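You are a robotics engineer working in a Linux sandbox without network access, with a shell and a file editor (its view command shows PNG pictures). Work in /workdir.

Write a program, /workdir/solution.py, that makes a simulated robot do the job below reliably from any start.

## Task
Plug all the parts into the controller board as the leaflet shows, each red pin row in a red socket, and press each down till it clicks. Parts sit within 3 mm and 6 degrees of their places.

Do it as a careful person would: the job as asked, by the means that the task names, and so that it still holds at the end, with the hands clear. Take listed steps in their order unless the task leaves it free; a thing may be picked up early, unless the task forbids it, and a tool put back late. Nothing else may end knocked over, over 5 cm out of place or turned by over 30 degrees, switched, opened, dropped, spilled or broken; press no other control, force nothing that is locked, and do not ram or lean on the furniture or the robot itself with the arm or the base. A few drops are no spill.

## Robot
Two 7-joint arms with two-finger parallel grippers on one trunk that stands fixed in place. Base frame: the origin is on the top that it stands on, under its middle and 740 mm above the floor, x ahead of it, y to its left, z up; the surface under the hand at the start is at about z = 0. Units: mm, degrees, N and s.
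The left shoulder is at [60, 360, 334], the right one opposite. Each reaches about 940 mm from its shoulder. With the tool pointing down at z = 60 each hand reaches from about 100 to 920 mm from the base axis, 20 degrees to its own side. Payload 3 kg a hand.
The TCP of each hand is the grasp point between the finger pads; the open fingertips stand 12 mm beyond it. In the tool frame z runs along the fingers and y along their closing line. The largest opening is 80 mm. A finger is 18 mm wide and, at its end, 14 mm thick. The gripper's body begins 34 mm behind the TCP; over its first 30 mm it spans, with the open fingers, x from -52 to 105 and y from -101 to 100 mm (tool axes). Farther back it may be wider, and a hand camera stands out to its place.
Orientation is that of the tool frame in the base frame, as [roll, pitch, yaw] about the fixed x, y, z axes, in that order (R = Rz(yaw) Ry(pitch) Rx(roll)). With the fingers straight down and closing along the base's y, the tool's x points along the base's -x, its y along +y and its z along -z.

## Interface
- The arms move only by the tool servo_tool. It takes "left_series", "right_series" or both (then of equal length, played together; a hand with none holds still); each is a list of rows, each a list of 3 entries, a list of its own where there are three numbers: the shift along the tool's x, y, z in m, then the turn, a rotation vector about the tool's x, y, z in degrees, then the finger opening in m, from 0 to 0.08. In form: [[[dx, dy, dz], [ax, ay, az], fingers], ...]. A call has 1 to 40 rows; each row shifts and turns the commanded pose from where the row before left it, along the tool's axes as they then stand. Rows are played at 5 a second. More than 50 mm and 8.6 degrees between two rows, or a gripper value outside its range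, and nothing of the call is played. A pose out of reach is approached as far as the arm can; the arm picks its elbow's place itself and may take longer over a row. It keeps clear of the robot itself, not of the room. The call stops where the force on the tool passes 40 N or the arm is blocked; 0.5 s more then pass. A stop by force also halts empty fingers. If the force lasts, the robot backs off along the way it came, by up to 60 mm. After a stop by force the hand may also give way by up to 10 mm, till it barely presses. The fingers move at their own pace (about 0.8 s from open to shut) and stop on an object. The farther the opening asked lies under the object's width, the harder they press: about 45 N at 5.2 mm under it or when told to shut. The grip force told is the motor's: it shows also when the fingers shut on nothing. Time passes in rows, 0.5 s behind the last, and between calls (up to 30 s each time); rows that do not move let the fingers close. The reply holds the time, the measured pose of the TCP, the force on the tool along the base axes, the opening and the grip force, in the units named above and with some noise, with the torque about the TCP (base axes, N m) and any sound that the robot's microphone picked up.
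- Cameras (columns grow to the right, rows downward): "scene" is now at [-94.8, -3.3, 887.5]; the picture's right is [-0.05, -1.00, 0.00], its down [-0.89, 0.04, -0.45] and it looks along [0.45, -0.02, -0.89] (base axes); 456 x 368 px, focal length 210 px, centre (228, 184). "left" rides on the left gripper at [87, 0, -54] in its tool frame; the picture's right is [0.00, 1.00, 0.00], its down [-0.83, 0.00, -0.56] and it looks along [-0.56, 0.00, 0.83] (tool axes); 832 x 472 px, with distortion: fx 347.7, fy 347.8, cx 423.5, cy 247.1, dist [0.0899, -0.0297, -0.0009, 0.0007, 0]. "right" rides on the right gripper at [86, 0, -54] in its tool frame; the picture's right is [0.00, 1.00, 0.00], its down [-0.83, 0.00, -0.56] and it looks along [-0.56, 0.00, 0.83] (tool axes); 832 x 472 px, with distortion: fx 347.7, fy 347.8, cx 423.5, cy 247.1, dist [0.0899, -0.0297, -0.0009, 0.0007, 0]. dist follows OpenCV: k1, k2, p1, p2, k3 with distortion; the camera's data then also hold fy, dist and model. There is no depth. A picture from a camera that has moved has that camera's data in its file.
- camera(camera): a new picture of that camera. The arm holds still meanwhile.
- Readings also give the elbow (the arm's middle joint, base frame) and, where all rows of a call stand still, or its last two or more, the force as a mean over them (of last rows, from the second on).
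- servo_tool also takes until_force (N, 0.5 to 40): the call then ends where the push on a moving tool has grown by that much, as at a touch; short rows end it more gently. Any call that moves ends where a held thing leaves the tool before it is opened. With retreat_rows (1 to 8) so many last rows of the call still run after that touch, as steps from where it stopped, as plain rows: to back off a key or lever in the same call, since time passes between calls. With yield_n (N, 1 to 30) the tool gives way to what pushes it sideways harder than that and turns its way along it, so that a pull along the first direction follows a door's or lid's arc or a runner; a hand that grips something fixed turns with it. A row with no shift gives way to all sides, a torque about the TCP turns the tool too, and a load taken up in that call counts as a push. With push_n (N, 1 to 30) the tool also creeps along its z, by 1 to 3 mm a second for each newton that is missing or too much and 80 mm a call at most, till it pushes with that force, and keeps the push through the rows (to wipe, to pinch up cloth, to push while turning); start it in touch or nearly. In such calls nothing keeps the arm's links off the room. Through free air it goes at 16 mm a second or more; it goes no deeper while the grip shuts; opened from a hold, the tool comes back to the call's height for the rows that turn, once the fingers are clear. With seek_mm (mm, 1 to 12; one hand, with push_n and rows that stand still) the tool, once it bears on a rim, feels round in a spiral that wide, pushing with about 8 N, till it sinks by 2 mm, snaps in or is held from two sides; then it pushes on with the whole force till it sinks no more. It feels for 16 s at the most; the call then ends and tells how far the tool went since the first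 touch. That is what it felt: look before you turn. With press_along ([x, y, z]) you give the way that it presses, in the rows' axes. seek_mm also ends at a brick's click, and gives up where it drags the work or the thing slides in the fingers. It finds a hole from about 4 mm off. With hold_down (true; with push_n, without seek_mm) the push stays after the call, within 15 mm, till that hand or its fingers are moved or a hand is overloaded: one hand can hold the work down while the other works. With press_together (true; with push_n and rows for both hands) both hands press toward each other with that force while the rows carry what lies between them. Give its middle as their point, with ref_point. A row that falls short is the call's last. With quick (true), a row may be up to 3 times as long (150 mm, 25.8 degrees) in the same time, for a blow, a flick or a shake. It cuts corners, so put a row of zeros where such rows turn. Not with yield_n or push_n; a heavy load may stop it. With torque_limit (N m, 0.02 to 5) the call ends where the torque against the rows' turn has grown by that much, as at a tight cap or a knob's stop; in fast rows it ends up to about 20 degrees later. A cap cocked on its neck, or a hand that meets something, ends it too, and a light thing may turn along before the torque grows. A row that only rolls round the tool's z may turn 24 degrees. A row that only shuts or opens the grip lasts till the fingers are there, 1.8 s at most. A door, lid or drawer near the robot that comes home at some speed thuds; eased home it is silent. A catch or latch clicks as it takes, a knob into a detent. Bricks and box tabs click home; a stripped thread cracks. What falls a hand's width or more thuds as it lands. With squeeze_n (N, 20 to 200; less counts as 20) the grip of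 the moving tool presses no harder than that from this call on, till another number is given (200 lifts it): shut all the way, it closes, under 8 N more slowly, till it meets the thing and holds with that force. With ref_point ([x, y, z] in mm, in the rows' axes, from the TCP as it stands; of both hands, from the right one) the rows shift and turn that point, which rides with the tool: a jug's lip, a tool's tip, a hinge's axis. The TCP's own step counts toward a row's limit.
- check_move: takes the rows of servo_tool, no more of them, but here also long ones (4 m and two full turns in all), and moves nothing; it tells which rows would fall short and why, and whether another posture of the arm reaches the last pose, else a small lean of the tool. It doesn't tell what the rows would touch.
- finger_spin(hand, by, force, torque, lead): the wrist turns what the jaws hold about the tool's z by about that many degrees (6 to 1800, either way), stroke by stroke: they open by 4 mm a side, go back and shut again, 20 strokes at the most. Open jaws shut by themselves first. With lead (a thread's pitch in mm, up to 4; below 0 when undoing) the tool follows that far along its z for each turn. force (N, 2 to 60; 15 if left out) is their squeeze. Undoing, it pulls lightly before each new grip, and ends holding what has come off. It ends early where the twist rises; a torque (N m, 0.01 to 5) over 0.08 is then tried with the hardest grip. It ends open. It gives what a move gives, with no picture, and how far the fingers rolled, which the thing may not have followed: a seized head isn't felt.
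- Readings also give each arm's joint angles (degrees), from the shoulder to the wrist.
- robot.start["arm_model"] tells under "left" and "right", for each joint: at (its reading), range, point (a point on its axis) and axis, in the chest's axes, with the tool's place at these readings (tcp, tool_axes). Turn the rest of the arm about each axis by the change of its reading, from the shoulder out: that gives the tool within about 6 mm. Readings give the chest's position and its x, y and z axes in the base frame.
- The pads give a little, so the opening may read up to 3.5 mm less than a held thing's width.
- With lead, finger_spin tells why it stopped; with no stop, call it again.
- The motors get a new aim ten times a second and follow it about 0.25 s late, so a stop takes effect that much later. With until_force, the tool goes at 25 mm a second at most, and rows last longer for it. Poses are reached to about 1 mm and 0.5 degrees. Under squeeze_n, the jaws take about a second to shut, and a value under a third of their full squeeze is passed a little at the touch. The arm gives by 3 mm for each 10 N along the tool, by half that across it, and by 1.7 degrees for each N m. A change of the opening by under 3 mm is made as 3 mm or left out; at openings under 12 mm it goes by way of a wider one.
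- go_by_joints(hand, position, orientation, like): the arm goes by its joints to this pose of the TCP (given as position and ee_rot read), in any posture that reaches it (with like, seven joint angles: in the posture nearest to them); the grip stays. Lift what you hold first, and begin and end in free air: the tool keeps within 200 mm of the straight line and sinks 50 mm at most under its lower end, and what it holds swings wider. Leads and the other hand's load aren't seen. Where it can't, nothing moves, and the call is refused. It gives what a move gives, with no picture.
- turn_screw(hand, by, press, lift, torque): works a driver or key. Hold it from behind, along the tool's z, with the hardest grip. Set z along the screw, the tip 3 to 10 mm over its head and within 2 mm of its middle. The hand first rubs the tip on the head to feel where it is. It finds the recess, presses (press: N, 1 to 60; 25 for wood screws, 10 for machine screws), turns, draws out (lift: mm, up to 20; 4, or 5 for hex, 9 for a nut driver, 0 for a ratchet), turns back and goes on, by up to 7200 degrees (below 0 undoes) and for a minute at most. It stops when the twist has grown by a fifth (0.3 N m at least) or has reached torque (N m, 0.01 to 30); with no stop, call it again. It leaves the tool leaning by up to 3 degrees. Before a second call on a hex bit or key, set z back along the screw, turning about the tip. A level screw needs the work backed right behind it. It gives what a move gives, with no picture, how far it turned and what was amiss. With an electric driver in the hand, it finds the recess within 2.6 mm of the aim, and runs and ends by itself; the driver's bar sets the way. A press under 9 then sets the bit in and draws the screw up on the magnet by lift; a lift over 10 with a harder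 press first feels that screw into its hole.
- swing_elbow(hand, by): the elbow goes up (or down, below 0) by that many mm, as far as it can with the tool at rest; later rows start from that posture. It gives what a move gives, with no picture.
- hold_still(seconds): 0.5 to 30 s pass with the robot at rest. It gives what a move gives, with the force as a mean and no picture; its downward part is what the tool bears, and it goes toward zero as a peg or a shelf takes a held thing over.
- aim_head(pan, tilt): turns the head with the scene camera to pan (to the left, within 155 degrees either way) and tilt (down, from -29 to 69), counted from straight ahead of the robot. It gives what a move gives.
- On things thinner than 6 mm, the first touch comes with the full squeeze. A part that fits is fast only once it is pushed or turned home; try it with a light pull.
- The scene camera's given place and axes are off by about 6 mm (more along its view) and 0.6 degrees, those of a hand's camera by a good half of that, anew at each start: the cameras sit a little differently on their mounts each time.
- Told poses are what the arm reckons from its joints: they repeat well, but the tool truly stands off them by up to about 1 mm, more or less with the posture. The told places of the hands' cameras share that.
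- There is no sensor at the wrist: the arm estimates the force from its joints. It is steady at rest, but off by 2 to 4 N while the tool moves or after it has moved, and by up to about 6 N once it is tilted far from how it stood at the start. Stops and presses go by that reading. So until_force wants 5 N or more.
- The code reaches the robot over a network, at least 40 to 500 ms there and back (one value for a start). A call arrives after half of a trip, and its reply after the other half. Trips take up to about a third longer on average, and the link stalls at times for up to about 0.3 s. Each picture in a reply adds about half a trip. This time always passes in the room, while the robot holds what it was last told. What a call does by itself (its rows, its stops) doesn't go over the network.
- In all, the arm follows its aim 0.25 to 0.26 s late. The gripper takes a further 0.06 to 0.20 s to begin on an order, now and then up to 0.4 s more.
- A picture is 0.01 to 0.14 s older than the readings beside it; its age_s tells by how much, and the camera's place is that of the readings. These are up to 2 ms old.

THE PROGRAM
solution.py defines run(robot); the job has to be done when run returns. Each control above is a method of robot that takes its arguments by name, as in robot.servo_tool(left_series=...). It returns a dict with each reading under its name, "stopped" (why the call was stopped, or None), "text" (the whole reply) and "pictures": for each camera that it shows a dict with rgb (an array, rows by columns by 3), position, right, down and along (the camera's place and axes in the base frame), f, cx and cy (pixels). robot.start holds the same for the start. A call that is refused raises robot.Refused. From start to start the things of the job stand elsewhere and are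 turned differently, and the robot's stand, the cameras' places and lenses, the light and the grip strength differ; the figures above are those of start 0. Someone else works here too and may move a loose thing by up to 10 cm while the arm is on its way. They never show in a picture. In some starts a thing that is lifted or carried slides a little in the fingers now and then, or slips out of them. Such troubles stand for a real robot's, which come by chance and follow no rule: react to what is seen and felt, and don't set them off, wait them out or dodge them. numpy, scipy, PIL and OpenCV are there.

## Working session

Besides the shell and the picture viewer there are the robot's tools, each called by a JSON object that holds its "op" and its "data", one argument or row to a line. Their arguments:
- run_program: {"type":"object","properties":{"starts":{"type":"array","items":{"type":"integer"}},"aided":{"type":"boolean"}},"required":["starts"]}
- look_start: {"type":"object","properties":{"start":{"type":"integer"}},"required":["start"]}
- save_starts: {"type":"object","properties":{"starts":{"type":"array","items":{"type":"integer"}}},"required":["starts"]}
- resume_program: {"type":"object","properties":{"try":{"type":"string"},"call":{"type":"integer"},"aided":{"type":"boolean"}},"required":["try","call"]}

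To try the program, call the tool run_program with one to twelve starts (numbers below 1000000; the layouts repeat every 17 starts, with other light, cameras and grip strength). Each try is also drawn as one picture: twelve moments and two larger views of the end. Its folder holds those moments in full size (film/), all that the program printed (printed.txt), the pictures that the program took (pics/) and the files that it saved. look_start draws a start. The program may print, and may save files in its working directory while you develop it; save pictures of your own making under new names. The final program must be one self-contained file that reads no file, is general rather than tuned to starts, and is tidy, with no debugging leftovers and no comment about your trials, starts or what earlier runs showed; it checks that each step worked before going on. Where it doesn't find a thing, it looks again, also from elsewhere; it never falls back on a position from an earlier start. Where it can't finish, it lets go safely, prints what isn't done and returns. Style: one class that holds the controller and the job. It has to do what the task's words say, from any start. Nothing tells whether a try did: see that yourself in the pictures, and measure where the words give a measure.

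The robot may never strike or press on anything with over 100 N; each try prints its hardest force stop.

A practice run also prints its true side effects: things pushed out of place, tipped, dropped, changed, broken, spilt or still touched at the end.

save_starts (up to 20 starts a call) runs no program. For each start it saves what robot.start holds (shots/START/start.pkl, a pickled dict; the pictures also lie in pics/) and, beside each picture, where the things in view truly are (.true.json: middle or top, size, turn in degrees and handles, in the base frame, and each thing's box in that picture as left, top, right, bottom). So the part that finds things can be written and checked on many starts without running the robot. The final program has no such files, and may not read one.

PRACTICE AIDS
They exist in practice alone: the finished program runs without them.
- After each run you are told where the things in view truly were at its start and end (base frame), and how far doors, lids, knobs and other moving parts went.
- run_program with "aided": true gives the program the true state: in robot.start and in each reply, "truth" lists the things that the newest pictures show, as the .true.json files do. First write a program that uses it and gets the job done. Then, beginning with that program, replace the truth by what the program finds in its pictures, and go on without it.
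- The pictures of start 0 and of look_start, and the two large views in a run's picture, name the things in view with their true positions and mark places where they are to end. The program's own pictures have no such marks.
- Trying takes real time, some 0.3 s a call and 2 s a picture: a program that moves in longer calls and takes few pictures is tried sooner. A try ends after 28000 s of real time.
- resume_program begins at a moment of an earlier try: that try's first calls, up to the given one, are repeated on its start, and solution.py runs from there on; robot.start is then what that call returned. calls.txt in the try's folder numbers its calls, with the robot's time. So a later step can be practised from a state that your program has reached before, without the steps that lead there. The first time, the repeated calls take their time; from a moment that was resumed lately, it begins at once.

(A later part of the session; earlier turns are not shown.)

```bash
cd /workdir && cat src/g_look.py src/h_stock.py
```

```text
    # ----- looking -----

    def ground(self, without=None):
        """The boxes that a loose part can lie on."""
        return np.vstack([placed(self.mat, np.vstack([TABLE.boxes, TRAY.boxes])), placed(self.board, BOARD_HULL),
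                          *[placed(part.pose, part.kind.hull) for part in self.lying(without) if part.step]])

    def lying(self, without=None):
        """The parts that are in no hand."""
        return [part for part in self.parts if part.pose is not None and part is not without]

    def loose(self, without=None):
        return [part for part in self.lying(without) if part.step is None]

    def over_board(self, T):
        return (np.abs((inverse(self.board) @ T)[:2, 3]) < BOARD.size[:2] / 2 + 5).all()

    def seats(self, step):
        """The poses in which a step's part sits in the board."""
        kind, x, y = step
        return self.board @ shift(x, y, SEAT) @ kind.twins[:1 if kind is KNOB else 2]

    def move_board(self, T):
        """Take a new pose for the board and for the parts in it."""
        for part in self.parts:
            if part.step:
                part.pose = T @ inverse(self.board) @ part.pose
        self.board = T

    def scenery(self, without=None):
        """The boxes that the arms have to keep off."""
        if self.mat is None:
            return UNKNOWN_ROOM
        return np.vstack([self.ground(without), placed(self.mat, FENCES), placed(self.leaflet, LEAFLET),
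                          self.clutter, *[placed(part.pose, part.kind.hull) for part in self.loose(without)]])

    def around(self, without=None, board=True):
        """What is known to be in the pictures, as one shape."""
        things = [(self.mat, TABLE), (self.mat, TRAY),
                  (np.eye(4), shaped(np.vstack([placed(self.leaflet, swollen(LEAFLET, 3)), self.clutter])))]
        things += [(part.pose, shaped(swollen(part.kind.hull, 1))) for part in self.lying(without)]
        things += [(self.tool(hand) @ part.grip, shaped(swollen(part.kind.hull, 1)))
                   for hand, part in self.held.items() if part not in (None, without)]
        return joined(*things, *[(self.board, BOARD)] * board)

    def look(self, hand):
        """A picture from a hand's camera, with the parts of the robot that may hide things in it."""
        self.glide(hand, rest=1)
        picture = self.listen(self.robot.camera(camera=hand))["pictures"][hand]
        other, tool = OTHER[hand], self.tool(hand)
        balls = arm_shape(self.arms[other], self.joints(other)[None])[1][0]
        robot = np.vstack([placed(tool, swollen(hand_boxes(self.width(hand) + 2.5)[:6], 1)),
                           placed(self.tool(other), swollen(hand_boxes(self.width(other) + 2.5), 1.5)),
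                           [box(ball, [1.8 * radius] * 3) for ball, radius in zip(balls, ARM_RADII)],
                           swollen(self.stand, 6)])
        return Record(lens=self.lens[hand], image=picture["rgb"].astype(np.float32) / 255, hand=hand,
                      pose=tool @ self.mount[hand], robot=shaped(robot))

    def look_from(self, hands, target, ways, costs):
        """A picture of a point, or None, by the cheapest of the ways: heading, downward pitch, roll, distance."""
        rot = turn("z", ways[:, 0]) @ turn("y", np.minimum(ways[:, 1], 90) - 90) @ LOOKING_DOWN @ turn("z", ways[:, 2])
        cameras, offers = pose(rot, target - rot[..., 2] * ways[:, 3:]), []
        for hand in hands:
            busy = self.held[OTHER[hand]] is not None
            q, cost = self.postures(hand, cameras @ inverse(self.mount[hand]), self.load(hand), self.scenery(), 12,
                                    self.joints(OTHER[hand]) if busy else None)
            offers += [(cost[k] + costs[k], hand, q[k], busy) for k in np.argsort(cost + costs)[:2]]
        for cost, hand, q, busy in sorted(offers, key=lambda offer: offer[0]):
            if cost < 25 and self.travel(hand, q, other_stays=busy):
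                return self.look(hand)
        return None

    def look_at(self, hand, target, distance, heading, pitch, leeway=20):
        """Take the camera to where it looks at a point along about this heading and downward pitch."""
        ways = grid(np.arange(-leeway, leeway + 1, 20), (0, 10, 20), (-30, 0, 30), (0, 25, 60))
        return self.look_from([hand], target, ways + [heading, pitch, 0, distance],
                              np.abs(ways) @ [0.6 / leeway ** 0.7, 0.12, 0.05, 0.1])

    def close_views(self, spot):
        """Two pictures of a spot from different sides."""
        ways = grid(np.arange(0, 360, 40) + self.random.uniform(0, 40), (58, 76), range(0, 360, 45), (170, 240))
        costs, views = (ways[:, 1] - 58) / 15 + (ways[:, 3] - 170) / 15, []
        for _ in range(2):
            view = self.look_from(HANDS, spot, ways, costs)
            if view:
                views.append(view)
                along = (turn("z", ways[:, 0]) @ turn("y", ways[:, 1]))[..., 0]
                costs = costs + np.maximum(42 - angle(along, view.pose[:3, 2]), 0) / 4
        return views

    # ----- getting to know the work place -----

    def find_kit(self, views):
        """Find the mat with the board on it, and the leaflet behind it, in pictures from high up."""
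        shape = joined((np.eye(4), TRAY), (np.eye(4), shaped(BOARD.boxes[:2], BOARD.colour[:2])))
        patches = [whole_picture(view, TABLE) for view in views]
        places = grid(range(180, 600, 30), range(-360, 361, 30), range(-170, 0, 10))
        T = pose(turn("z", places[:, 2]), places * [1, 1, 0])
        T = climb(shape, patches, T[np.argsort(-rate(shape, patches, T, 12))[:6]], (15, 15, 0), (0, 0, 4),
                  (8, 8, 4, 4, 2, 2, 2))[0]
        if judge(shape, patches, T).mean < 0.8:
            return False
        self.mat = T
        self.move_board(T)
        self.find_leaflet(views)
        return True

    def find_leaflet(self, views):
        """Find the line behind the mat where the bare table ends and the leaflet begins."""
        places = grid(range(-150, 151, 20), range(134, 330, 8), range(-16, 17, 4))
        T = self.mat @ pose(turn("z", places[:, 2]), places * [1, 1, 0])
        patches = [whole_picture(view, joined((self.mat, TABLE), (self.mat, TRAY))) for view in views]
        T = T[np.argsort(-rate(LEAFLET_FOOT, patches, T, 4))[:6]]
        self.leaflet = climb(LEAFLET_FOOT, patches, T, (8, 5, 0), (0, 0, 2), (3, 3, 1.5, 1.5, 1, 1))[0]

    def sight_board(self, view, turns=(0,)):
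        """The pose of the bare board as one picture shows it, or None."""
        patches = cuts([view], corners(placed(self.board, BOARD.boxes)), 20, self.around(board=False))
        found = []
        for T in self.board @ pose(turn("z", np.array(turns))):
            T = climb(BOARD, patches, np.array([T] * 3), (5, 5, 3), (0.2, 0.2, 1), (3, 3, 1.5, 1.5, 0.7, 0.7))[0]
            found.append(judge(BOARD, patches, align(BOARD, patches, T, 50, 50, smears=(2, 2, 1, 1, 0.5, 0.5, 0, 0))))
        found = max(found, key=lambda one: one.score)
        return found.pose if found.mean > 1.2 and found.seen > 0.5 else None

    def sight_pads(self, views, mount, opening):
        """Where the camera sees the point between its hand's open pads, given about how it is mounted."""
        shape, hidden = finger_pads(opening), placed(shift(y=opening / 2), PAD_COVERS)
        hidden = shaped(np.vstack([hidden, placed(HALF_TURNS[1], hidden)]))
        patches = [cut(Record(lens=view.lens, image=view.image, pose=mount, robot=hidden), corners(shape.boxes), 6,
                       NOTHING) for view in views]
        return (inverse(mount) @ align(shape, patches, np.eye(4), 20, 1e-3, smears=(3, 2, 2, 1, 1, 0.5, 0, 0)))[:3, 3]

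    def calibrate(self, hand):
        """Learn how a camera truly sits on its hand, from the board and the hand's own pads."""
        views, cameras, boards = [], [], []
        for heading, pitch in ((0, 75), (-90, 55), (-170, 75), (-45, 65), (45, 70)):
            view = self.look_at(hand, carry(self.board, PCB * UP), 230, heading * SIDE[hand], pitch)
            board = view and self.sight_board(view, (0,) if boards else (0, 180))
            if board is not None:
                self.move_board(upright(board))
                views.append(view)
                cameras.append(view.pose)
                boards.append(inverse(view.pose) @ board @ shift(z=PCB))
            if len(views) == 3:
                break
        else:
            return []
        board_at = lambda x: self.board @ twist([*x[6:9], 0, 0, x[9]])

        def misfit(x, pads):
            error = twist(x[:6])
            off = untwist(inverse(board_at(x) @ shift(z=PCB)) @ np.array(cameras) @ error @ np.array(boards))
            return np.r_[(off / np.repeat([0.5, 0.002], 3)).ravel(), x[:6] / np.repeat([3, 0.006], 3),
                         board_at(x)[2, 3] / 2, carry(self.mount[hand] @ error, pads).ravel() / 0.3]

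        x = least_squares(misfit, np.zeros(10), loss="soft_l1", x_scale="jac", args=(np.zeros((0, 3)),)).x
        pads = self.sight_pads(views, self.mount[hand] @ twist(x[:6]), self.width(hand))
        x = least_squares(misfit, x, loss="soft_l1", x_scale="jac", args=(pads,)).x
        self.move_board(board_at(x))
        for camera in (self.mount[hand], *[view.pose for view in views]):
            camera[:] = camera @ twist(x[:6])
        return views

    def survey(self, hand, places):
        """Pictures straight down on places given in the mat's frame."""
        views = [self.look_at(hand, carry(self.mat, (x, y, MAT)), 280, heading, 85, 40) for x, y, heading in places]
        return [view for view in views if view]

    def get_bearings(self, jitter=0):
        """Find the kit, calibrate the cameras on it, and take pictures of all that lies round it."""
        for hand in HANDS:
            self.asked[hand] = 80
            self.glide(hand, shift(z=max(350 - self.tool(hand)[2, 3], 1)) @ self.tool(hand))
        overviews = []
        for x, y in ((330, 190), (430, 260), (260, 130)):
            overviews += [self.look_at(hand, np.array([x, y * SIDE[hand], 0]), 480, 0, 85) for hand in HANDS]
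            if self.find_kit([view for view in overviews if view]):
                break
        else:
            return []
        near, wide, boards = [], [], []
        for hand in HANDS:
            self.travel(OTHER[hand], self.rest_posture(OTHER[hand]))
            views, side = self.calibrate(hand), SIDE[hand]
            if not views:
                return []
            boards.append(self.board)
            near += views
            wide += self.survey(hand, [(-250 * side, -90, -60 * side), (-230 * side, 90, 0)]
                                + self.random.normal(0, jitter, (2, 3)))
        self.move_board(boards[0] @ twist(untwist(inverse(boards[0]) @ boards[1]) / 2))
        self.mat = self.board @ pose(turn("z", 180 * (self.board[1, 0] * self.mat[1, 0] < 0)))
        patches = [whole_picture(view, shaped(placed(self.board, BOARD.boxes[:2]))) for view in wide]
        self.mat = align(TRAY, patches, self.mat, (20, 20, 0.01), (0.01, 0.01, 10), smears=(2, 1, 1, 0))
        self.find_leaflet(wide)
        return near + wide
    # ----- finding the parts -----

    def missing(self):
        """The kinds of which fewer parts are known than the leaflet asks for, once for each lacking part."""
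        return [kind for kind in KINDS for _ in range(sum(step[0] is kind for step in STEPS)
                                                      - sum(part.kind is kind for part in self.parts))]

    def top_view(self, views):
        """Points a little over the ground, 2 mm apart, and how much each colour stands out there."""
        xs, ys = np.arange(-540, 541, 2), np.arange(-320, 321, 2)
        points = carry(self.mat, grid(xs, ys, [0]))
        on_mat = (np.abs(grid(xs, ys)) < TRAY.size[:2] / 2).all(1)
        floors = np.vstack([placed(self.mat, TRAY.boxes), placed(self.board, swollen(BOARD.boxes[1:2], 3))])
        points[on_mat, 2] = in_lots(lambda lot: floor_heights(lot, floors), points[on_mat, :2], 9000).clip(0)
        points[:, 2] += 7
        total, weights, around = np.zeros((len(COLOUR), len(points)), np.float32), 1e-6, self.around()
        for view in views:
            patch = whole_picture(view, around)
            v, u, seen = sighted(patch, points)
            weight = seen * (200 / np.linalg.norm(points - view.pose[:3, 3], axis=1)).astype(np.float32) ** 2
            total += np.maximum(evidence(patch, range(len(COLOUR)))[:, v, u], 0) * weight
            weights = weights + weight
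        taken = np.vstack([swollen(np.vstack([self.stand, self.clutter]), 12), placed(self.leaflet, swollen(LEAFLET, 3))])
        total *= in_lots(lambda lot: point_gaps(lot, taken).min(1), points, 2000) > 2
        colours = (total / weights).reshape(-1, len(xs), len(ys))
        thick = cv2.morphologyEx(colours.max(0), cv2.MORPH_OPEN, np.ones((3, 3), np.uint8))
        return points.reshape(len(xs), len(ys), 3), np.minimum(colours, thick)

    def note_clutter(self, points, colours):
        """Whatever stands out and is broader than any part is something to keep off."""
        foreign = (blur(colours[COLOUR["foreign"]], 1) > 1.8).astype(np.uint8)
        disc = cv2.getStructuringElement(cv2.MORPH_ELLIPSE, (27, 27))
        broad = cv2.morphologyEx(foreign, cv2.MORPH_OPEN, disc)
        for _ in range(15):
            broad = cv2.dilate(broad, None) & foreign
        cells = points[5::10, 5::10][blur(broad.astype(np.float32), 3)[5::10, 5::10] > 0.3]
        self.clutter = np.array([box((x, y, 20), (26, 26, 40), self.mat[:3, :3]) for x, y, _ in cells]).reshape(-1, 5, 3)

    def patches_at(self, views, spot, kind, without=None, count=3):
        """The clearest few pictures of the place where a part may be."""
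        room, around, found = corners(box(spot, [0.8 * np.linalg.norm(kind.shape.size)] * 3)), self.around(without), []
        for view in sorted(views, key=lambda view: np.linalg.norm(view.pose[:3, 3] - spot)):
            patch = cut(view, room, 3, around) if len(found) < count else None
            if patch and sighted(patch, spot + 4 * UP + grid((-6, 0, 6), (-6, 0, 6), [0]))[2].mean() > 0.6:
                found.append(patch)
        return found

    def likely_spots(self, points, colours, share):
        """Pairs of a missing kind and a cell where its colours stand out; the kinds may share their cells."""
        heats, spots = {}, []
        for kind in [kind for kind in KINDS if kind in self.missing()]:
            heat = blur(colours[kind.shape.palette].max(0) + colours[kind.shape.colour[0]], kind.shape.size.max() / 10)
            for spot in [spot for other, spot in self.empty if other is kind]:
                heat[np.linalg.norm(points[..., :2] - spot[:2], axis=-1) < 10] = 0
            for _ in range(self.missing().count(kind) + 2):
                peak = np.unravel_index(heat.argmax(), heat.shape)
                spots += [(kind, peak)] if heat[peak] > 0.4 else []
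                heat[np.linalg.norm(points - points[peak], axis=-1) < 0.8 * kind.shape.size.max()] = 0
            heats[kind] = heat
        for _, peak in spots[:] if share else ():
            for kind, heat in heats.items():
                spots += [(kind, peak)] if heat[peak] > 0.4 else []
                heat[np.linalg.norm(points - points[peak], axis=-1) < 12] = 0
        return spots

    def take_stock(self, views, first=False):
        """Add the missing parts that the pictures show, the surest first."""
        tried = {}
        for least, spill in ((22, 0.35), (14, 0.7), (9, 1.5)):
            if not self.missing():
                break
            points, colours = self.top_view(views)
            if first and not tried:
                self.note_clutter(points, colours)
                points, colours = self.top_view(views)
            spots = self.likely_spots(points, colours, share=bool(tried) or len(self.missing()) < 6)
            for kind, peak in spots:
                if (kind, peak) not in tried:
                    patches = self.patches_at(views, points[peak], kind)
                    tried[kind, peak] = patches and search(kind, patches, points[peak], self.ground())
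            offers = [(kind, tried[kind, peak]) for kind, peak in spots if tried[kind, peak]]
            for kind, found in sorted(offers, key=lambda offer: -offer[1].edges - offer[1].score / 60):
                others = np.vstack([NOTHING.boxes, *[placed(part.pose, part.kind.hull) for part in self.lying()]])
                if (kind in self.missing() and found.edges > least and found.spill < min(spill, found.mean + 0.4)
                        and box_gaps(placed(found.pose, kind.hull), others).min() > -2):
                    self.parts.append(Record(kind=kind, pose=alike(kind, found.pose, self.board), lead=0.0,
                                             grip=None, hold=None, step=None, clicked=False, pressed=False, tries=0))

    def forget(self, part, spot):
        """Give up where a part was thought to be, and look for it round that spot."""
        covered = [other for other in self.loose() if np.linalg.norm(other.pose[:2, 3] - spot[:2]) < 50]
        self.parts = [other for other in self.parts if other is not part and other not in covered]
        hand, (x, y, _) = HANDS[int(spot[1] < 0)], carry(inverse(self.mat), spot)
        self.take_stock(self.survey(hand, [(x + 45 * way, y.clip(-110, 90), 40 * (way - SIDE[hand])) for way in (-1, 1)]))

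    def inspect(self, part):
        """Measure a loose part from close by; tells whether it is where it was thought to be."""
        kind, spot = part.kind, middle_of(part.kind, part.pose)
        patches = self.patches_at(self.close_views(spot), spot, kind, part)
        found = patches and search(kind, patches, spot, self.ground(), [part.pose])
        if not (found and found.edges > 10.5 and found.share > 0.2 and found.mean > found.spill - 0.9):
            self.empty += [(kind, spot)] * (part.tries == 0)
            self.forget(part, spot)
            return False
        part.pose, part.lead = grounded(kind, alike(kind, found.pose, part.pose), self.ground()), found.lead
        return True

    def start_afresh(self):
        """Look the whole work place over again, from other places, for all parts that are not plugged in."""
        views = self.get_bearings(jitter=25)
        if views:
            self.parts = [part for part in self.parts if part.step]
            self.take_stock(views)

    def locate(self, kind):
        """A loose part of a kind, measured just now; one that lies on the board comes first."""
        self.empty = []
        for attempt in range(4):
            if not any(part.kind is kind for part in self.loose()) or (kind in self.missing() and not attempt):
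                self.start_afresh()
            parts = sorted([part for part in self.loose() if part.kind is kind],
                           key=lambda part: part.tries - 5 * self.over_board(part.pose))
            if parts and self.inspect(parts[0]):
                return parts[0]
        raise Setback("it is nowhere to be seen")

    def measure(self, part, views, T, doubt, slip=None):
        """Fit a part that should be at T. It may also have slipped, if that explains the pictures better."""
        kind = part.kind
        patches = cuts(views, corners(placed(T, kind.hull)), 14, self.around(part))
        need(patches, "it is out of sight")
        found = refine(kind, patches, T, doubt, part.lead)
        if slip:
            starts = climb(kind.shape, patches, np.array([T] * 4), *slip[:2], (1, 0.7, 0.5, 0.3), *slip[2:])
            slipped = max((refine(kind, patches, start, slip, part.lead, T)
                           for start in distinct(kind, np.array([T, *starts]), 1.5, 5, 3)), key=lambda one: one.edges)
            found = slipped if slipped.edges > 1.04 * found.edges + 0.2 else found
        found.pose, found.patches = alike(kind, found.pose, T), patches
        return found

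    def sight_sockets(self, view, spot, lifted=None):
        """The board's pose by what a picture shows round a spot, and how well it fits. It may have been lifted."""
        patches = cuts([view], corners(box([*spot[:2], SEAT - 6], (110, 100, 12), self.board[:3, :3])), 0,
                       self.around(board=False))
        if not patches:
            return self.board, 0
        boards = [align(SOCKETS, patches, self.board, (2, 2, 0.8), (0.3, 0.3, 1), smears=(2, 1, 0.5, 0, 0))]
        if edge_match(SOCKETS, patches, boards[0])[1] < 0.45:
            moved = climb(BOARD, patches, np.array([self.board] * 3), (4, 4, 1), (0.5, 0.5, 1), (2, 1, 0.7, 0.5))[0]
            boards += [align(SOCKETS, patches, T, 5, 2, smears=(3, 2, 2, 1, 1, 0.5, 0, 0))
                       for T in (self.board, moved, lifted) if T is not None]
        shares = [edge_match(SOCKETS, patches, T)[1] - 0.05 * (T is not boards[0]) for T in boards]
        return boards[np.argmax(shares)], max(shares)
```

```bash
cd /workdir && cat src/i_handle.py
```

```text
    # ----- picking up, passing on and putting down -----

    def obstacles(self, spot, without):
        boxes = np.vstack([self.scenery(without), self.barred])
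        return boxes[point_gaps(spot[None], boxes)[0] < 150]

    def seat_cost(self, part, seats):
        return seating(seats, self.obstacles(seats[0, :3, 3], part))

    def seat_stances(self, hand, step, grips, part):
        """For grips that carry their parts to a step's seats: the postures over those, and the costs."""
        seats = self.seats(step)
        tools = (seats[:, None] @ grips.tool).reshape(-1, 4, 4)
        q, cost = self.stances(hand, shift(z=45) @ tools, tools, hand_boxes(grips.opening.max()))
        strain = np.array([self.seat_cost(part, seat[None])(grips) for seat in seats])
        return q.reshape(len(seats), -1, 7), 0.25 * cost.reshape(len(seats), -1) + strain - strain.min(0), strain

    def choose_grip(self, part, step):
        """The hand, the grip and the posture to begin with, by the easiest way from here into the socket."""
        columns = np.array([arm.shoulder[:2] for arm in self.arms.values()])
        pick, offers = picking(part.pose, self.obstacles(part.pose[:3, 3], part), columns), []
        plans = [([[pick]], 12)]
        if step:
            put = self.seat_cost(part, self.seats(step))
            plans = [([[pick, put]], 0), ([[pick, firm], [put]], 1.5), ([[pick, firm], [firm], [put]], 4), *plans]
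        for demands, trouble in plans:
            if offers and min(offer[0] for offer in offers) < trouble + 4.5:
                break
            chains = plan_grips(part.kind, demands, self.random)
            for hand in HANDS if chains else ():
                first, last = (bundled([chain.grips[k] for chain in chains]) for k in (0, -1))
                tools = part.pose @ first.coming
                q, cost = self.stances(hand, tools @ shift(z=-50), tools, hand_boxes(first.opening.max()))
                cost = 0.25 * cost + [trouble + chain.cost for chain in chains]
                if demands != [[pick]]:
                    cost += self.seat_stances(hand if len(demands) % 2 else OTHER[hand], step, last, part)[1].min(0)
                cost += self.random.exponential(0.7 * part.tries, len(cost))
                if np.isfinite(cost.min()):
                    offers.append((cost.min(), hand, some_of(first, cost.argmin()), q[cost.argmin()]))
        return min(offers, key=lambda offer: offer[0])[1:] if offers else None

    def reach(self, hand, goal, floor=None):
        """Feel the open fingers' way to a pose. If a floor lies just under it, find that by touch first."""
        self.glide(hand, goal @ shift(z=(inverse(goal) @ self.tool(hand))[2, 3]))
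        if self.glide(hand, goal @ shift(z=-4), pace=5, until_force=9):
            free = self.glide(hand, goal if floor is None else shift(z=-floor - 1.5) @ goal, pace=1.5, until_force=6)
            above = self.tool(hand)[2, 3] - goal[2, 3]
            if floor is not None and above < 2.5:
                goal = goal if free else shift(z=above + max(floor, 0.3)) @ goal
                self.glide(hand, goal)
        return goal if apart(self.tool(hand), goal)[0] < 2.5 else None

    def back_off(self, hand, mm=45):
        return self.glide(hand, self.tool(hand) @ shift(z=-mm), pace=5, until_force=15)

    def grasp(self, hand, part, grip, goal):
        """Shut the fingers that have come to the goal; if they hold no such part, draw back and give up."""
        if goal is not None:
            self.fingers(hand, 0)
        if goal is None or self.width(hand) < 2 or (abs(self.width(hand) + 1 - grip.width) > 3 and grip.rough < 1.5):
            self.fingers(hand, grip.opening)
            self.back_off(hand)
            raise Setback("the fingers do not get hold of it")
        short = (inverse(self.tool(hand)) @ goal)[:3, 3] * [1, 0, 1]
        part.grip, part.hold, part.pose = shift(*short) @ inverse(grip.tool), grip, None
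        self.held[hand] = part

    def pull_free(self, hand):
        """Raise a hand's part by about a pin's length, rocking it if it sticks; tells whether it has come."""
        start = self.tool(hand)
        for rock in np.tile([[1.5, 0], [0, 1.5]], (5, 1)):
            if self.glide(hand, shift(z=7) @ start, pace=1.5, until_force=10) or self.width(hand) < 2:
                return True
            pulled = shift(z=self.tool(hand)[2, 3] + 3.5 - start[2, 3]) @ start
            self.glide(hand, pulled @ shift(*rock), pulled @ shift(*-rock), pulled, pace=1.5, rest=1)
            if self.tool(hand)[2, 3] > start[2, 3] + 6:
                return True
            self.glide(hand, self.tool(hand))
        return False

    def lift(self, hand):
        """Lift a hand's part clear. If it sticks, or if the board comes along with it, leave it where it was."""
        part, start = self.held[hand], self.tool(hand)
        free, spot = self.pull_free(hand), carry(start @ part.grip, np.zeros(3))
        if free and self.over_board(start @ part.grip):
            board, _ = self.sight_sockets(self.look(hand), spot, self.tool(hand) @ inverse(start) @ self.board)
            free = carry(board @ inverse(self.board), spot)[2] < spot[2] + 3
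        if not (free and self.pull_free(hand)):
            self.glide(hand, start, pace=1.5, until_force=12)
            self.let_go(hand)
            part.pressed = False
            raise Setback("it sticks fast")
        self.glide(hand, shift(z=45) @ self.aim[hand], pace=15)
        need(self.width(hand) > 2, "it slips out of the fingers")

    def pick_up(self, part, step):
        """Take a loose part; returns the hand that has it, or None if the fingers have no room round it."""
        choice = self.choose_grip(part, step)
        part.tries += 1
        if choice is None:
            return None
        hand, grip, q = choice
        self.fingers(hand, grip.opening)
        need(self.travel(hand, q), "the arm finds no way to it")
        found = self.measure(part, [self.look(hand)], part.pose, ((1.5, 1.5, 0.6), 1.5), ((3, 3, 0.8), (2, 2, 6)))
        off, turned = apart(found.pose, part.pose)
        need(credible(found) and off < 5 and turned < 10, "it has been moved")
        part.pose, part.lead = found.pose, found.lead
        goal = part.pose @ grip.coming
        tips = corners(placed(goal, hand_boxes(grip.opening)[:2])).reshape(-1, 3)
        floor = (tips[:, 2] - floor_heights(tips[:, :2], self.ground())).min()
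        self.grasp(hand, part, grip, self.reach(hand, goal, floor if abs(floor) < 2 else None))
        self.lift(hand)
        return hand

    def side_view(self, hand):
        """The other camera's picture, if it can be had, of the far side of a hand's part."""
        part, tool = self.held[hand], self.tool(hand)
        heading = np.degrees(np.arctan2(tool[1, 0], tool[0, 0]))
        view = self.look_at(OTHER[hand], middle_of(part.kind, tool @ part.grip), 185, heading, 25, 100)
        self.travel(OTHER[hand], self.rest_posture(OTHER[hand]), other_stays=True)
        return [view] if view else []

    def examine(self, hand, views, fresh=False):
        """Measure how a part sits in the fingers; between the pads it mostly slides and swivels."""
        need(self.width(hand) > 2, "it slips out of the fingers")
        part, tool = self.held[hand], self.tool(hand)
        doubt = ((1.2, 0.4, 1), (1.5, 4, 2)) if fresh else ((0.7, 0.4, 0.5), (1, 1.2, 1))
        expected, doubt, slip = tool @ part.grip, (*doubt, tool[:3, :3]), ((3, 1, 3), (5, 12, 4), tool[:3, :3])
        found = self.measure(part, views, expected, doubt, slip)
        if len(views) == 1 and (found.share < 0.25 or apart(found.pose, expected)[0] > 1.1 + 0.4 * fresh):
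            found = self.measure(part, views + self.side_view(hand), expected, doubt, slip)
        if found.share < 0.25:
            middles = [middle_of(part.kind, expected), carry(tool, 10 * UP)]
            elsewhere = max(search_free(part.kind, found.patches, middles), key=lambda one: one.edges)
            found = elsewhere if elsewhere.edges > 1.3 * found.edges + 2 else found
        need(credible(found), "it cannot be made out in the fingers")
        part.grip, part.lead = inverse(tool) @ found.pose, found.lead
        part.hold.tool = inverse(part.grip)

    def meeting(self, giver, grip):
        """Postures in which one hand holds its part out and the other stands before it, or None."""
        taker, scenery = OTHER[giver], self.scenery()
        tools = {giver: self.held[giver].hold.tool, taker: grip.tool}
        askew = sum(angle(TURNS @ tools[hand][:3, 2], np.array([0.15, -SIDE[hand], -0.9])) ** 2 for hand in HANDS)
        foam = min(carry(self.mat, grid((-220, 220), [0], [0]))[:, 1], key=abs)
        places = grid((330, 410), (0, foam), (140, 220, 300))
        P = pose(TURNS[np.argsort(askew)[:30], None], places).reshape(-1, 4, 4)
        give, cost = self.postures(giver, P @ tools[giver], self.load(giver), scenery, 15)
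        take, more = self.postures(taker, P @ grip.tool @ shift(z=-50), hand_boxes(grip.opening), scenery, 15)
        cost += more + P[:, 2, 3] / 60 + 1.5 * (P[:, 1, 3] == 0)
        for k in np.argsort(cost)[:min(15, np.isfinite(cost).sum())]:
            coming = follow(self.arms[taker], take[k], P[k] @ grip.tool)
            leaving = follow(self.arms[giver], give[k], P[k] @ tools[giver] @ shift(z=-50))
            if (coming is not None and leaving is not None
                    and self.room(taker, take[k:k + 1], hand_boxes(grip.opening), scenery, give[k])[0] > 8
                    and self.room(taker, coming[-1:], PALM[-1:], scenery, give[k])[0] > 5
                    and self.room(giver, leaving[-1:], PALM, scenery)[0] > 8):
                return cost[k], give[k], take[k]
        return None

    def choose_meeting(self, giver, step):
        """The other hand's grip and both postures for passing a part on, on the easiest way to its socket."""
        part, offers = self.held[giver], []
        put = self.seat_cost(part, self.seats(step))
        for demands, hand, trouble in (([[put]], OTHER[giver], 0), ([[firm], [put]], giver, 2.5)):
            if offers and min(offer[0] for offer in offers) < trouble + 5:
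                break
            chains = plan_grips(part.kind, demands, self.random, part.hold)
            if chains:
                cost = self.seat_stances(hand, step, bundled([chain.grips[-1] for chain in chains]), part)[1].min(0)
                cost += [trouble + chain.cost for chain in chains]
                for k in np.argsort(cost)[:min(4, np.isfinite(cost).sum())]:
                    meeting = self.meeting(giver, chains[k].grips[0])
                    offers += [(cost[k] + 0.15 * meeting[0], chains[k].grips[0], *meeting[1:])] if meeting else []
        need(offers, "the other hand cannot take it over")
        return min(offers, key=lambda offer: offer[0])[1:]

    def hand_over(self, giver, step):
        """Pass a part to the other hand for a better grip; returns the hand that has it in the end."""
        part, taker = self.held[giver], OTHER[giver]
        grip, give, take = self.choose_meeting(giver, step)
        self.fingers(taker, grip.opening)
        need(self.travel(giver, give) and self.travel(taker, take, other_stays=True), "the hands do not meet")
        view, planned = self.look(taker), part.hold.tool
        self.examine(giver, [self.look(giver), view])
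        if apart(planned, part.hold.tool)[1] > 20 or passing(part.hold, grip) > 5:
            return giver
        found = self.measure(part, [view], self.tool(giver) @ part.grip, (0.8, 0.3))
        opening = part.hold.opening
        self.grasp(taker, part, grip, self.reach(taker, found.pose @ grip.tool))
        self.held[giver] = None
        self.fingers(giver, opening)
        self.back_off(giver, 50)
        self.examine(taker, [self.look(taker), self.look(giver)], fresh=True)
        return taker

    def let_go(self, hand):
        part, self.held[hand] = self.held[hand], None
        part.pose = self.tool(hand) @ part.grip
        self.fingers(hand, max(part.hold.opening, self.width(hand) + 5))
        self.back_off(hand)

    def put_down(self, hand):
        """Lay a hand's part on a free, level spot within easy reach."""
        spots = carry(self.mat, grid(range(-420, 421, 20), range(-80, 81, 20), [0]))
        floors = floor_heights(spots[:, None, :2] + grid((-35, 0, 35), (-35, 0, 35)), self.ground())
        spots[:, 2] = floors.max(1)
        others = np.vstack([self.barred, self.scenery()[len(self.ground()):]])
        cost = (np.linalg.norm(spots - self.tool(hand)[:3, 3], axis=1) / 80 + np.abs(spots[:, 1]) / 200
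                + np.maximum(350 - spots[:, 0], 0) / 25 + np.maximum(55 - point_gaps(spots, others).min(1), 0) / 4
                + 99 * ((np.ptp(floors, axis=1) > 1) | (spots[:, 2] > FOAM + 1)))
        best, rot = np.argsort(cost)[:36:2], turn("z", np.arange(0, 360, 45)) @ DOWN
        depth = corners(self.load(hand))[..., 2].max()
        tools = pose(rot, spots[best, None] + depth * UP).reshape(-1, 4, 4)
        q, effort = self.stances(hand, shift(z=50) @ tools, tools, self.load(hand))
        for k in np.argsort(effort + 2 * np.repeat(cost[best], len(rot)))[:min(8, np.isfinite(effort).sum())]:
            if self.travel(hand, q[k]):
                self.glide(hand, shift(z=6) @ tools[k], pace=5, until_force=9)
                break
        self.glide(hand, shift(z=-self.tool(hand)[2, 3]) @ self.aim[hand], pace=2, until_force=6)
        self.let_go(hand)

    def empty_hands(self):
        """Put down what is held, and look for what has been lost."""
        for hand, part in self.held.items():
            if part is None:
                continue
            self.glide(hand, shift(z=max(100 - self.tool(hand)[2, 3], 0)) @ self.aim[hand], pace=5, rest=4,
                       until_force=10)
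            if self.width(hand) > 2:
                self.put_down(hand)
            else:
                self.held[hand] = None
                self.fingers(hand, 80)
                self.forget(part, self.tool(hand)[:3, 3])
```

```bash
cd /workdir && cat src/j_job.py src/z_run.py; cat dev.py; cat e6.py e8.py
```

```text
    # ----- plugging in -----

    def line_up(self, hand, view, step, twin):
        """Correct the board's pose by a picture of a step's socket; returns the tool's pose that seats its part."""
        board, share = self.sight_sockets(view, self.seats(step)[0, :3, 3])
        need(share > 0.22, "the board is not where it was")
        self.move_board(board)
        return self.seats(step)[twin] @ self.held[hand].hold.tool

    def height_in(self, step, T):
        """How high a part at T stands over a step's seat; infinite unless its pins are over their holes."""
        seat = alike(step[0], self.seats(step)[0], T)
        (x, y, z), turned = (inverse(seat) @ T)[:3, 3], apart(seat, T)[1]
        return max(z, turned / 3) if np.hypot(x, y) < 2.2 and z < step[0].entry + 1.5 and turned < 13 else np.inf

    def press(self, hand, force, goal):
        """Push straight down, step by step up to a force, and ease off as soon as something clicks."""
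        clicks, pauses = self.clicks, 0
        while self.clicks == clicks and pauses < 2 and self.tool(hand)[2, 3] > goal[2, 3] - 5:
            missing = force - np.linalg.norm(self.force(hand))
            pauses += missing < 3
            if not self.glide(hand, shift(z=-np.clip(0.25 * missing, 0.1, 3)) @ self.aim[hand], rest=1):
                break
        eased = self.tool(hand)
        eased[:2, 3] = eased[:2, 3] if self.clicks > clicks else goal[:2, 3]
        self.glide(hand, eased)

    def seek(self, hand, mm):
        """Feel round for the holes under a light push."""
        self.glide(hand, rest=8, push_n=16, seek_mm=mm, press_along=(-self.tool(hand)[2, :3]).tolist())
        self.aim[hand] = shift(z=-0.3 * self.force(hand)[2]) @ self.tool(hand)

    def push_in(self, hand, step, twin, goal, leeway):
        """Set a held part on its socket and press it in; tells whether its pins are in the holes."""
        part, clicks, entry = self.held[hand], self.clicks, step[0].entry
        if not self.glide(hand, shift(z=40) @ goal, shift(z=entry + 5) @ goal, pace=5, until_force=9):
            return False
        goal = self.line_up(hand, self.look(hand), step, twin)
        height = lambda: self.tool(hand)[2, 3] - goal[2, 3]
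        self.glide(hand, shift(z=entry + 2) @ goal, shift(z=-1) @ goal, pace=1.5, until_force=6)
        if height() > entry + leeway:
            return False
        if self.clicks == clicks:
            self.press(hand, 15, goal)
        if self.clicks == clicks and height() > entry - 2:
            self.seek(hand, 1 + leeway / 2)
        if self.clicks == clicks and height() < entry - 1.5:
            self.press(hand, 35, goal)
        part.clicked = self.clicks > clicks
        if not part.clicked:
            with suppress(Setback):
                view = self.look(hand)
                self.examine(hand, [view])
                self.line_up(hand, view, step, twin)
        return part.clicked or self.height_in(step, self.tool(hand) @ part.grip) < entry - 2

    def plug_in(self, hand, step):
        """Press a held part into its socket and let go; tells whether the grip allowed that."""
        part = self.held[hand]
        for attempt in range(3):
            q, cost, strain = self.seat_stances(hand, step, some_of(part.hold, None), part)
            twin = cost.argmin()
            if strain[twin, 0] > 8.5 or np.isinf(cost[twin, 0]):
                return False
            need(self.travel(hand, q[twin, 0]), "the arm finds no way to its socket")
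            view = self.look(hand)
            self.examine(hand, [view] + (self.side_view(hand) if attempt else []))
            goal = self.line_up(hand, view, step, twin)
            strain = self.seat_cost(part, self.seats(step)[twin, None])(some_of(part.hold, None))[0]
            if strain > 11 or apart(self.tool(hand), goal)[1] > 25:
                return False
            if self.push_in(hand, step, twin, goal, 1 + attempt):
                self.let_go(hand)
                part.step, part.pose = step, self.seats(step)[twin]
                self.secure(part, [self.look(hand)])
                return True
            self.lift(hand)
        raise Setback("its pins do not find the holes")

    def stands(self, part, views):
        """How high over its seat the pictures show a part; infinite if it is not in there, the right way round."""
        seat = alike(part.kind, self.seats(part.step)[0], part.pose)
        part.lead = min(part.lead, 30)
        found = self.measure(part, views, seat, ((0.7, 0.7, 1.5), 1.5), (3, 8))
        return self.height_in(part.step, found.pose) if credible(found) else np.inf

    def press_home(self, part):
        """Press on a part's top with shut fingers."""
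        top = part.pose @ shift(z=corners(part.kind.hull)[..., 2].max())
        tools = top @ pose(turn("z", np.arange(0, 360, 30)) @ DOWN, TIP * UP)
        tight = crowding(box_gaps(placed(tools, hand_boxes(0)), self.obstacles(top[:3, 3], part)).min(1) - 3)
        tight += np.abs(tools[:, :3, 1] @ top[:3, int(part.kind.shape.size[0] > part.kind.shape.size[1])])
        offers = []
        for hand in HANDS:
            q, cost = self.stances(hand, shift(z=40) @ tools, tools, hand_boxes(0))
            k = (0.2 * cost + tight).argmin()
            offers.append((0.2 * cost[k] + tight[k], hand, q[k], tools[k]))
        cost, hand, q, tool = min(offers, key=lambda offer: offer[0])
        self.fingers(hand, 0)
        need(np.isfinite(cost) and self.travel(hand, q), "the arm finds no way to press it")
        if self.glide(hand, shift(z=8) @ tool, pace=5, until_force=9):
            clicks = self.clicks
            self.glide(hand, shift(z=-3) @ tool, pace=1.5, until_force=6)
            if self.clicks == clicks:
                self.press(hand, 35, tool)
            part.clicked |= self.clicks > clicks
        self.glide(hand, shift(z=40) @ tool)
        self.fingers(hand, 40)

    def secure(self, part, views):
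        """Make sure that a part is pressed home and sits right; otherwise it counts as loose again."""
        for attempt in range(4):
            height = self.stands(part, views)
            if height < 1.6 and (part.clicked or attempt > 1):
                return
            if attempt == 3 or (np.isinf(height) and attempt):
                break
            if np.isfinite(height) and (attempt or not part.clicked):
                self.press_home(part)
            views = self.close_views(part.pose[:3, 3])
        part.step, part.clicked, part.pressed = None, False, True
        raise Setback("it does not click home")

    # ----- the job -----

    def clear_away(self, parts):
        """Move the first of some loose parts that can be had to a free spot."""
        for part in parts:
            hand = self.inspect(part) and self.pick_up(part, None)
            if hand:
                return self.put_down(hand)

    def neighbours(self, T, reach):
        """The loose parts near a pose, the nearest first."""
        return sorted([part for part in self.loose() if apart(part.pose, T)[0] < reach],
                      key=lambda part: apart(part.pose, T)[0])

    def fit(self, step):
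        """One attempt at a step of the leaflet."""
        self.clear_away([part for part in self.neighbours(self.seats(step)[0], 60)
                         if part.kind is not step[0] and self.over_board(part.pose)])
        part = self.locate(step[0])
        for place in self.open_steps():
            if place[0] is part.kind and not part.pressed and np.isfinite(self.height_in(place, part.pose)):
                part.step, part.pose = place, alike(part.kind, self.seats(place)[0], part.pose)
                return self.secure(part, self.close_views(part.pose[:3, 3]))
        hand = self.pick_up(part, step)
        if hand is None:
            self.clear_away(self.neighbours(part.pose, 90)[1:])
        need(hand, "the fingers have no room round it")
        need(part.hold.rough < 1.5, "it has to be laid down where the fingers have more room")
        self.examine(hand, [self.look(hand)], fresh=True)
        for _ in range(5):
            if self.plug_in(hand, step):
                return
            hand = self.hand_over(hand, step)
        raise Setback("no grip on it suits its socket")

    def review(self):
        """Look the full board over once more, from two sides."""
        views = [view for x in (-55, 55) for view in self.close_views(carry(self.board, (x, 0, SEAT)))]
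        for part in [part for part in self.parts if part.step]:
            spot = part.pose[:3, 3]
            self.secure(part, sorted(views, key=lambda view: angle(view.pose[:3, 2], spot - view.pose[:3, 3]))[:3])

    def open_steps(self):
        return [step for step in STEPS if all(part.step != step for part in self.parts)]

    def assemble(self):
        """Work through the leaflet, trying each step again after a setback."""
        for jitter in (0, 25, 25):
            views = self.get_bearings(jitter)
            if views:
                break
        else:
            return "the board is nowhere to be seen"
        self.take_stock(views, first=True)
        setbacks = dict.fromkeys([*STEPS, None], 0)
        while True:
            step = next(iter(self.open_steps()), None)
            try:
                self.empty_hands()
                if setbacks[step] % 4 == 3:
                    self.start_afresh()
                if step is None:
                    return self.review()
                self.fit(step)
            except Setback as setback:
                setbacks[step] += 1
                if setbacks[step] == 12:
                    return str(setback)

    def finish(self, trouble):
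        """Let go of everything, draw the arms back and tell what is not done."""
        with suppress(Setback):
            self.empty_hands()
        for hand in HANDS * 2:
            self.travel(hand, self.rest_posture(hand), other_stays=True)
        for hand in HANDS:
            self.fingers(hand, 80)
        if trouble:
            print("Not plugged in:", ", ".join(step[0].name for step in self.open_steps()), "-", trouble)
        else:
            print("All parts are plugged in.")
def run(robot):
    assembler = Assembler(robot)
    assembler.finish(assembler.assemble())
# dev wrapper appended to the build: records the replies, traces methods, saves snapshots
import io, pickle, time, traceback, copy, os
class Recorder:
    def __init__(s,robot):
        s.robot=robot; s.start=robot.start; s.Refused=robot.Refused; s.n=0; s.out=open('calls.pkl','wb'); s.dbg=open('dbg.txt','w'); s.t=0; s.stack=[]
        s.put('start',{},robot.start)
    def put(s,name,kw,r):
        if isinstance(r,dict):
            r=dict(r); r['pictures']={c:{k:v for k,v in p.items() if k!='rgb'} for c,p in r.get('pictures',{}).items()}; s.t=r.get('time',s.t)
        pickle.dump((name,kw,r),s.out); s.out.flush()
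    def __getattr__(s,name):
        def call(**kw):
            s.n+=1
            try: r=getattr(s.robot,name)(**kw)
            except s.Refused as e: s.put(name,kw,str(e)); s.note('REFUSED',name,str(e)[:200]); raise
            s.put(name,kw,r); t=r.get('text','')
            if r.get('stopped') or 'heard' in t: s.note('  !',name,str(r.get('stopped')).split(': ',1)[-1][:60],t[t.find('heard'):][:30] if 'heard' in t else '')
            return r
        return call
    def note(s,*a): print(f'{s.n:4d} {s.t:6.1f}',*a,file=s.dbg,flush=True)
class Saver(pickle.Pickler):
    def persistent_id(s,o):
        if o is Record: return 'Record'
        if isinstance(o,Record):
            if any(o is k for k in KINDS): return o.name
            if 'image' in vars(o): return ('view',o.n,o.hand,o.pose.tolist(),0,o.robot.boxes.tolist())
def brief(v):
    if isinstance(v,np.ndarray):
        if v.shape==(4,4): return '<%s z%s y%.0f>'%(np.round(v[:3,3],1).tolist(),np.round(v[:3,2],2).tolist(),np.degrees(np.arctan2(v[1,0],v[0,0])))
        return str(np.round(v,1).tolist()) if v.size<8 else 'arr%s'%(v.shape,)
    if isinstance(v,Record):
        d=vars(v)
        if 'kind' in d: return d['kind'].name
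        if 'name' in d: return d['name']
        if 'image' in d: return 'view'
        return '{'+' '.join(f'{k}={brief(x)}' for k,x in d.items() if k not in('patches','boxes','coming','touch','level'))+'}'
    if isinstance(v,(list,tuple)): return '['+' '.join(brief(x) for x in v[:6])+']'
    if isinstance(v,(float,np.floating)): return f'{v:.2f}'
    return str(v)
QUIET={'over_board','neighbours','likely_spots','look_from','moved','listen','spacing','height_in','tool','joints','width','load','room','stand','postures','rest_posture','ground','lying','scenery','around','glide','settle','swing','look','route','force','fingers','travel','socket','where','look_at','clearance','reachable','seats','loose','move_board','steer','steady_look','stances','obstacles','seat_cost','seat_stances','missing','top_view','patches_at','open_steps','back_off','close_views','survey','sight_pads','note_clutter','find_leaflet','sight_board','meeting'}
def desc(g): return f"[{'xyz'[np.abs(g.tool[:3,1]).argmax()]}{g.width:.0f}/{g.opening:.0f} a{angle(g.tool[:3,2],-UP):.0f} tip{np.round(carry(g.tool,(0,0,TIP)),0).astype(int).tolist()} sk{apart(g.tool,g.coming)[1]:.0f} c{g.cost:.1f}]"
def off(s,h):
    p=s.held[h]; T=s.tool(h)@(p.grip if p else shift(z=TIP)); d=[(inverse(s.seats(x)[0])@T)[:3,3] for x in STEPS]; return min(d,key=np.linalg.norm)
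def traced(name,f):
    def g(s,*a,**k):
        R=s.robot; t=time.process_time(); R.depth=R.__dict__.get('depth',0)+1
        if name in SNAP and not s.robot.__dict__.get('nosnap') and R.__dict__.get('snap',True):
            fh=io.BytesIO(); sv=Saver(fh); sv.lens=s.lens; sv.dump(({k_:(v if k_!='reading' else {**v,'pictures':{}}) for k_,v in vars(s).items() if k_ not in('robot','lens','views')},{h:s.lens[h].light for h in HANDS},a,k))
            with open('snaps.pkl','ab') as out: pickle.dump((R.n,name,list(R.stack),fh.getvalue()),out)
        R.stack.append(name)
        if name in('press','seek','push_in'): p0=off(s,a[0]); c0=s.clicks
        try: r=f(s,*a,**k)
        except Setback as e: R.note(' '*R.depth+name,'SETBACK',e); raise
        finally: R.depth-=1; R.stack.pop()
        if name=='measure':
            d=inverse(a[2])@r.pose; R.note(' '*R.depth+'measure',len(a[1]),'d',np.round(a[2][:3,:3]@d[:3,3],1).tolist(),'%.1f deg e%.1f sh%.2f m%.1f sp%.1f seen%.2f lead%.0f'%(apart(d,np.eye(4))[1],r.edges,r.share,r.mean,r.spill,r.seen,r.lead))
        elif name=='sight_sockets': R.note(' '*R.depth+'board'+'?'*(len(a)>2),np.round(carry(r[0]@inverse(s.board),a[1])-a[1],1).tolist(),'sh%.2f'%r[1])
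        elif name in('choose_grip','choose_meeting') and r:
            g=r[1] if name=='choose_grip' else r[0]; R.note(' '*R.depth+name,brief(a[0]),r[0] if name=='choose_grip' else '',desc(g),f'({time.process_time()-t:.0f})')
        elif name=='inspect': R.note(' '*R.depth+name,brief(a[0]),brief(a[0].pose),'lead%.0f'%a[0].lead,r,f'({time.process_time()-t:.0f})')
        elif name=='grasp': R.note(' '*R.depth+name,a[0],'w',s.width(a[0]),s.reading[a[0]+'_grasp_force'],'F',s.reading[a[0]+'_force'],'short',np.round((inverse(s.tool(a[0]))@a[3])[:3,3],1).tolist())
        elif name=='reach': R.note(' '*R.depth+name,brief(a[2]) if len(a)>2 else '','dz %.1f'%(r-a[1])[2,3] if r is not None else 'FAIL '+str(np.round((inverse(a[1])@s.tool(a[0]))[:3,3],1)))
        elif name in('press','seek','push_in'): R.note(' '*R.depth+name,a[1] if name!='push_in' else r,'click' if s.clicks>c0 else '','from',np.round(p0,1).tolist(),'to',np.round(off(s,a[0]),1).tolist(),'F',s.reading[a[0]+'_force'])
        elif name not in QUIET|{'fit','examine','line_up','let_go','pick_up','locate','secure','plug_in','pull_free','lift','clear_away','empty_hands'} or (name in('travel','look_at') and not r): R.note(' '*R.depth+name,*[brief(x) for x in a],'->',brief(r),f'({time.process_time()-t:.1f})')
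        return r
    return g
SNAP={'fit','measure','sight_sockets','choose_grip','choose_meeting','inspect','plug_in','examine','stands','take_stock','travel','put_down'}
_look=Assembler.look
def _numbered(s,h):
    v=_look(s,h); v.n=s.robot.n; return v
Assembler.look=_numbered
for _n,_f in list(vars(Assembler).items()):
    if callable(_f) and not _n.startswith('_') and _n not in QUIET-{'travel','look_at'}: setattr(Assembler,_n,traced(_n,_f))
LIMIT,GIVEUP=2000,4
class Dev(Assembler):
    count=None
    def fit(s,step):
        if s.reading['time']>LIMIT: raise TimeoutError('dev limit')
        s.robot.note('FIT',STEPS.index(step),step[0].name)
        s.robot.count[step]=s.robot.count.get(step,0)+1
        return Assembler.fit(s,step)
    def open_steps(s): return [x for x in Assembler.open_steps(s) if s.robot.count.get(x,0)<GIVEUP]
def run(robot):
    R=Recorder(robot); R.count={}; s=Dev(R)
    try: s.finish(s.assemble())
    except Exception: traceback.print_exc(file=R.dbg); R.dbg.flush(); print(traceback.format_exc()[-200:])
    print(round(s.reading['time']),s.clicks,round(time.process_time()),[STEPS.index(x) for x in Assembler.open_steps(s)],list(R.count.values()))
# practice of recoveries: lets go of parts over the board, and pulls at one seated part
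LIMIT,GIVEUP=2000,5
DROP=0.5
class Dev(Assembler):
    def fit(s,step):
        if s.reading['time']>LIMIT: raise TimeoutError('dev limit')
        s.robot.note('FIT',STEPS.index(step),step[0].name)
        s.robot.count[step]=s.robot.count.get(step,0)+1
        return Assembler.fit(s,step)
    def open_steps(s): return [x for x in Assembler.open_steps(s) if s.robot.count.get(x,0)<GIVEUP]
    def push_in(s,hand,step,twin,goal,leeway):
        R=s.robot
        if step not in R.seen:
            R.seen.add(step)
            if R.rnd.random()<DROP*(.5 if step[0] is DRIVER else 1):
                d=R.rnd.normal(0,16,2); s.glide(hand,shift(*d,R.rnd.uniform(0,25))@s.aim[hand],until_force=9); R.note('DROPTEST',step[0].name,d.round())
                s.fingers(hand,min(80,s.width(hand)+12)); s.glide(hand,rest=3); s.glide(hand,shift(z=30)@s.aim[hand]); s.fingers(hand,0)
                raise Setback('dev drop')
        r=Assembler.push_in(s,hand,step,twin,goal,leeway)
        if r and step==R.pull and s.held[hand].clicked:
            R.pull=None; R.note('PULLTEST'); s.lift(hand); return False
        return r
def run(robot):
    R=Recorder(robot); R.count={}; R.seen=set(); R.rnd=np.random.default_rng(int(abs(robot.start['pictures']['left']['f']*1e4))%100000); R.pull=STEPS[R.rnd.integers(0,10)]; s=Dev(R)
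    try: s.finish(s.assemble())
    except Exception: traceback.print_exc(file=R.dbg); R.dbg.flush(); print(traceback.format_exc()[-200:])
    print(round(s.reading['time']),s.clicks,round(time.process_time()),[STEPS.index(x) for x in Assembler.open_steps(s)],list(R.count.values()))
```

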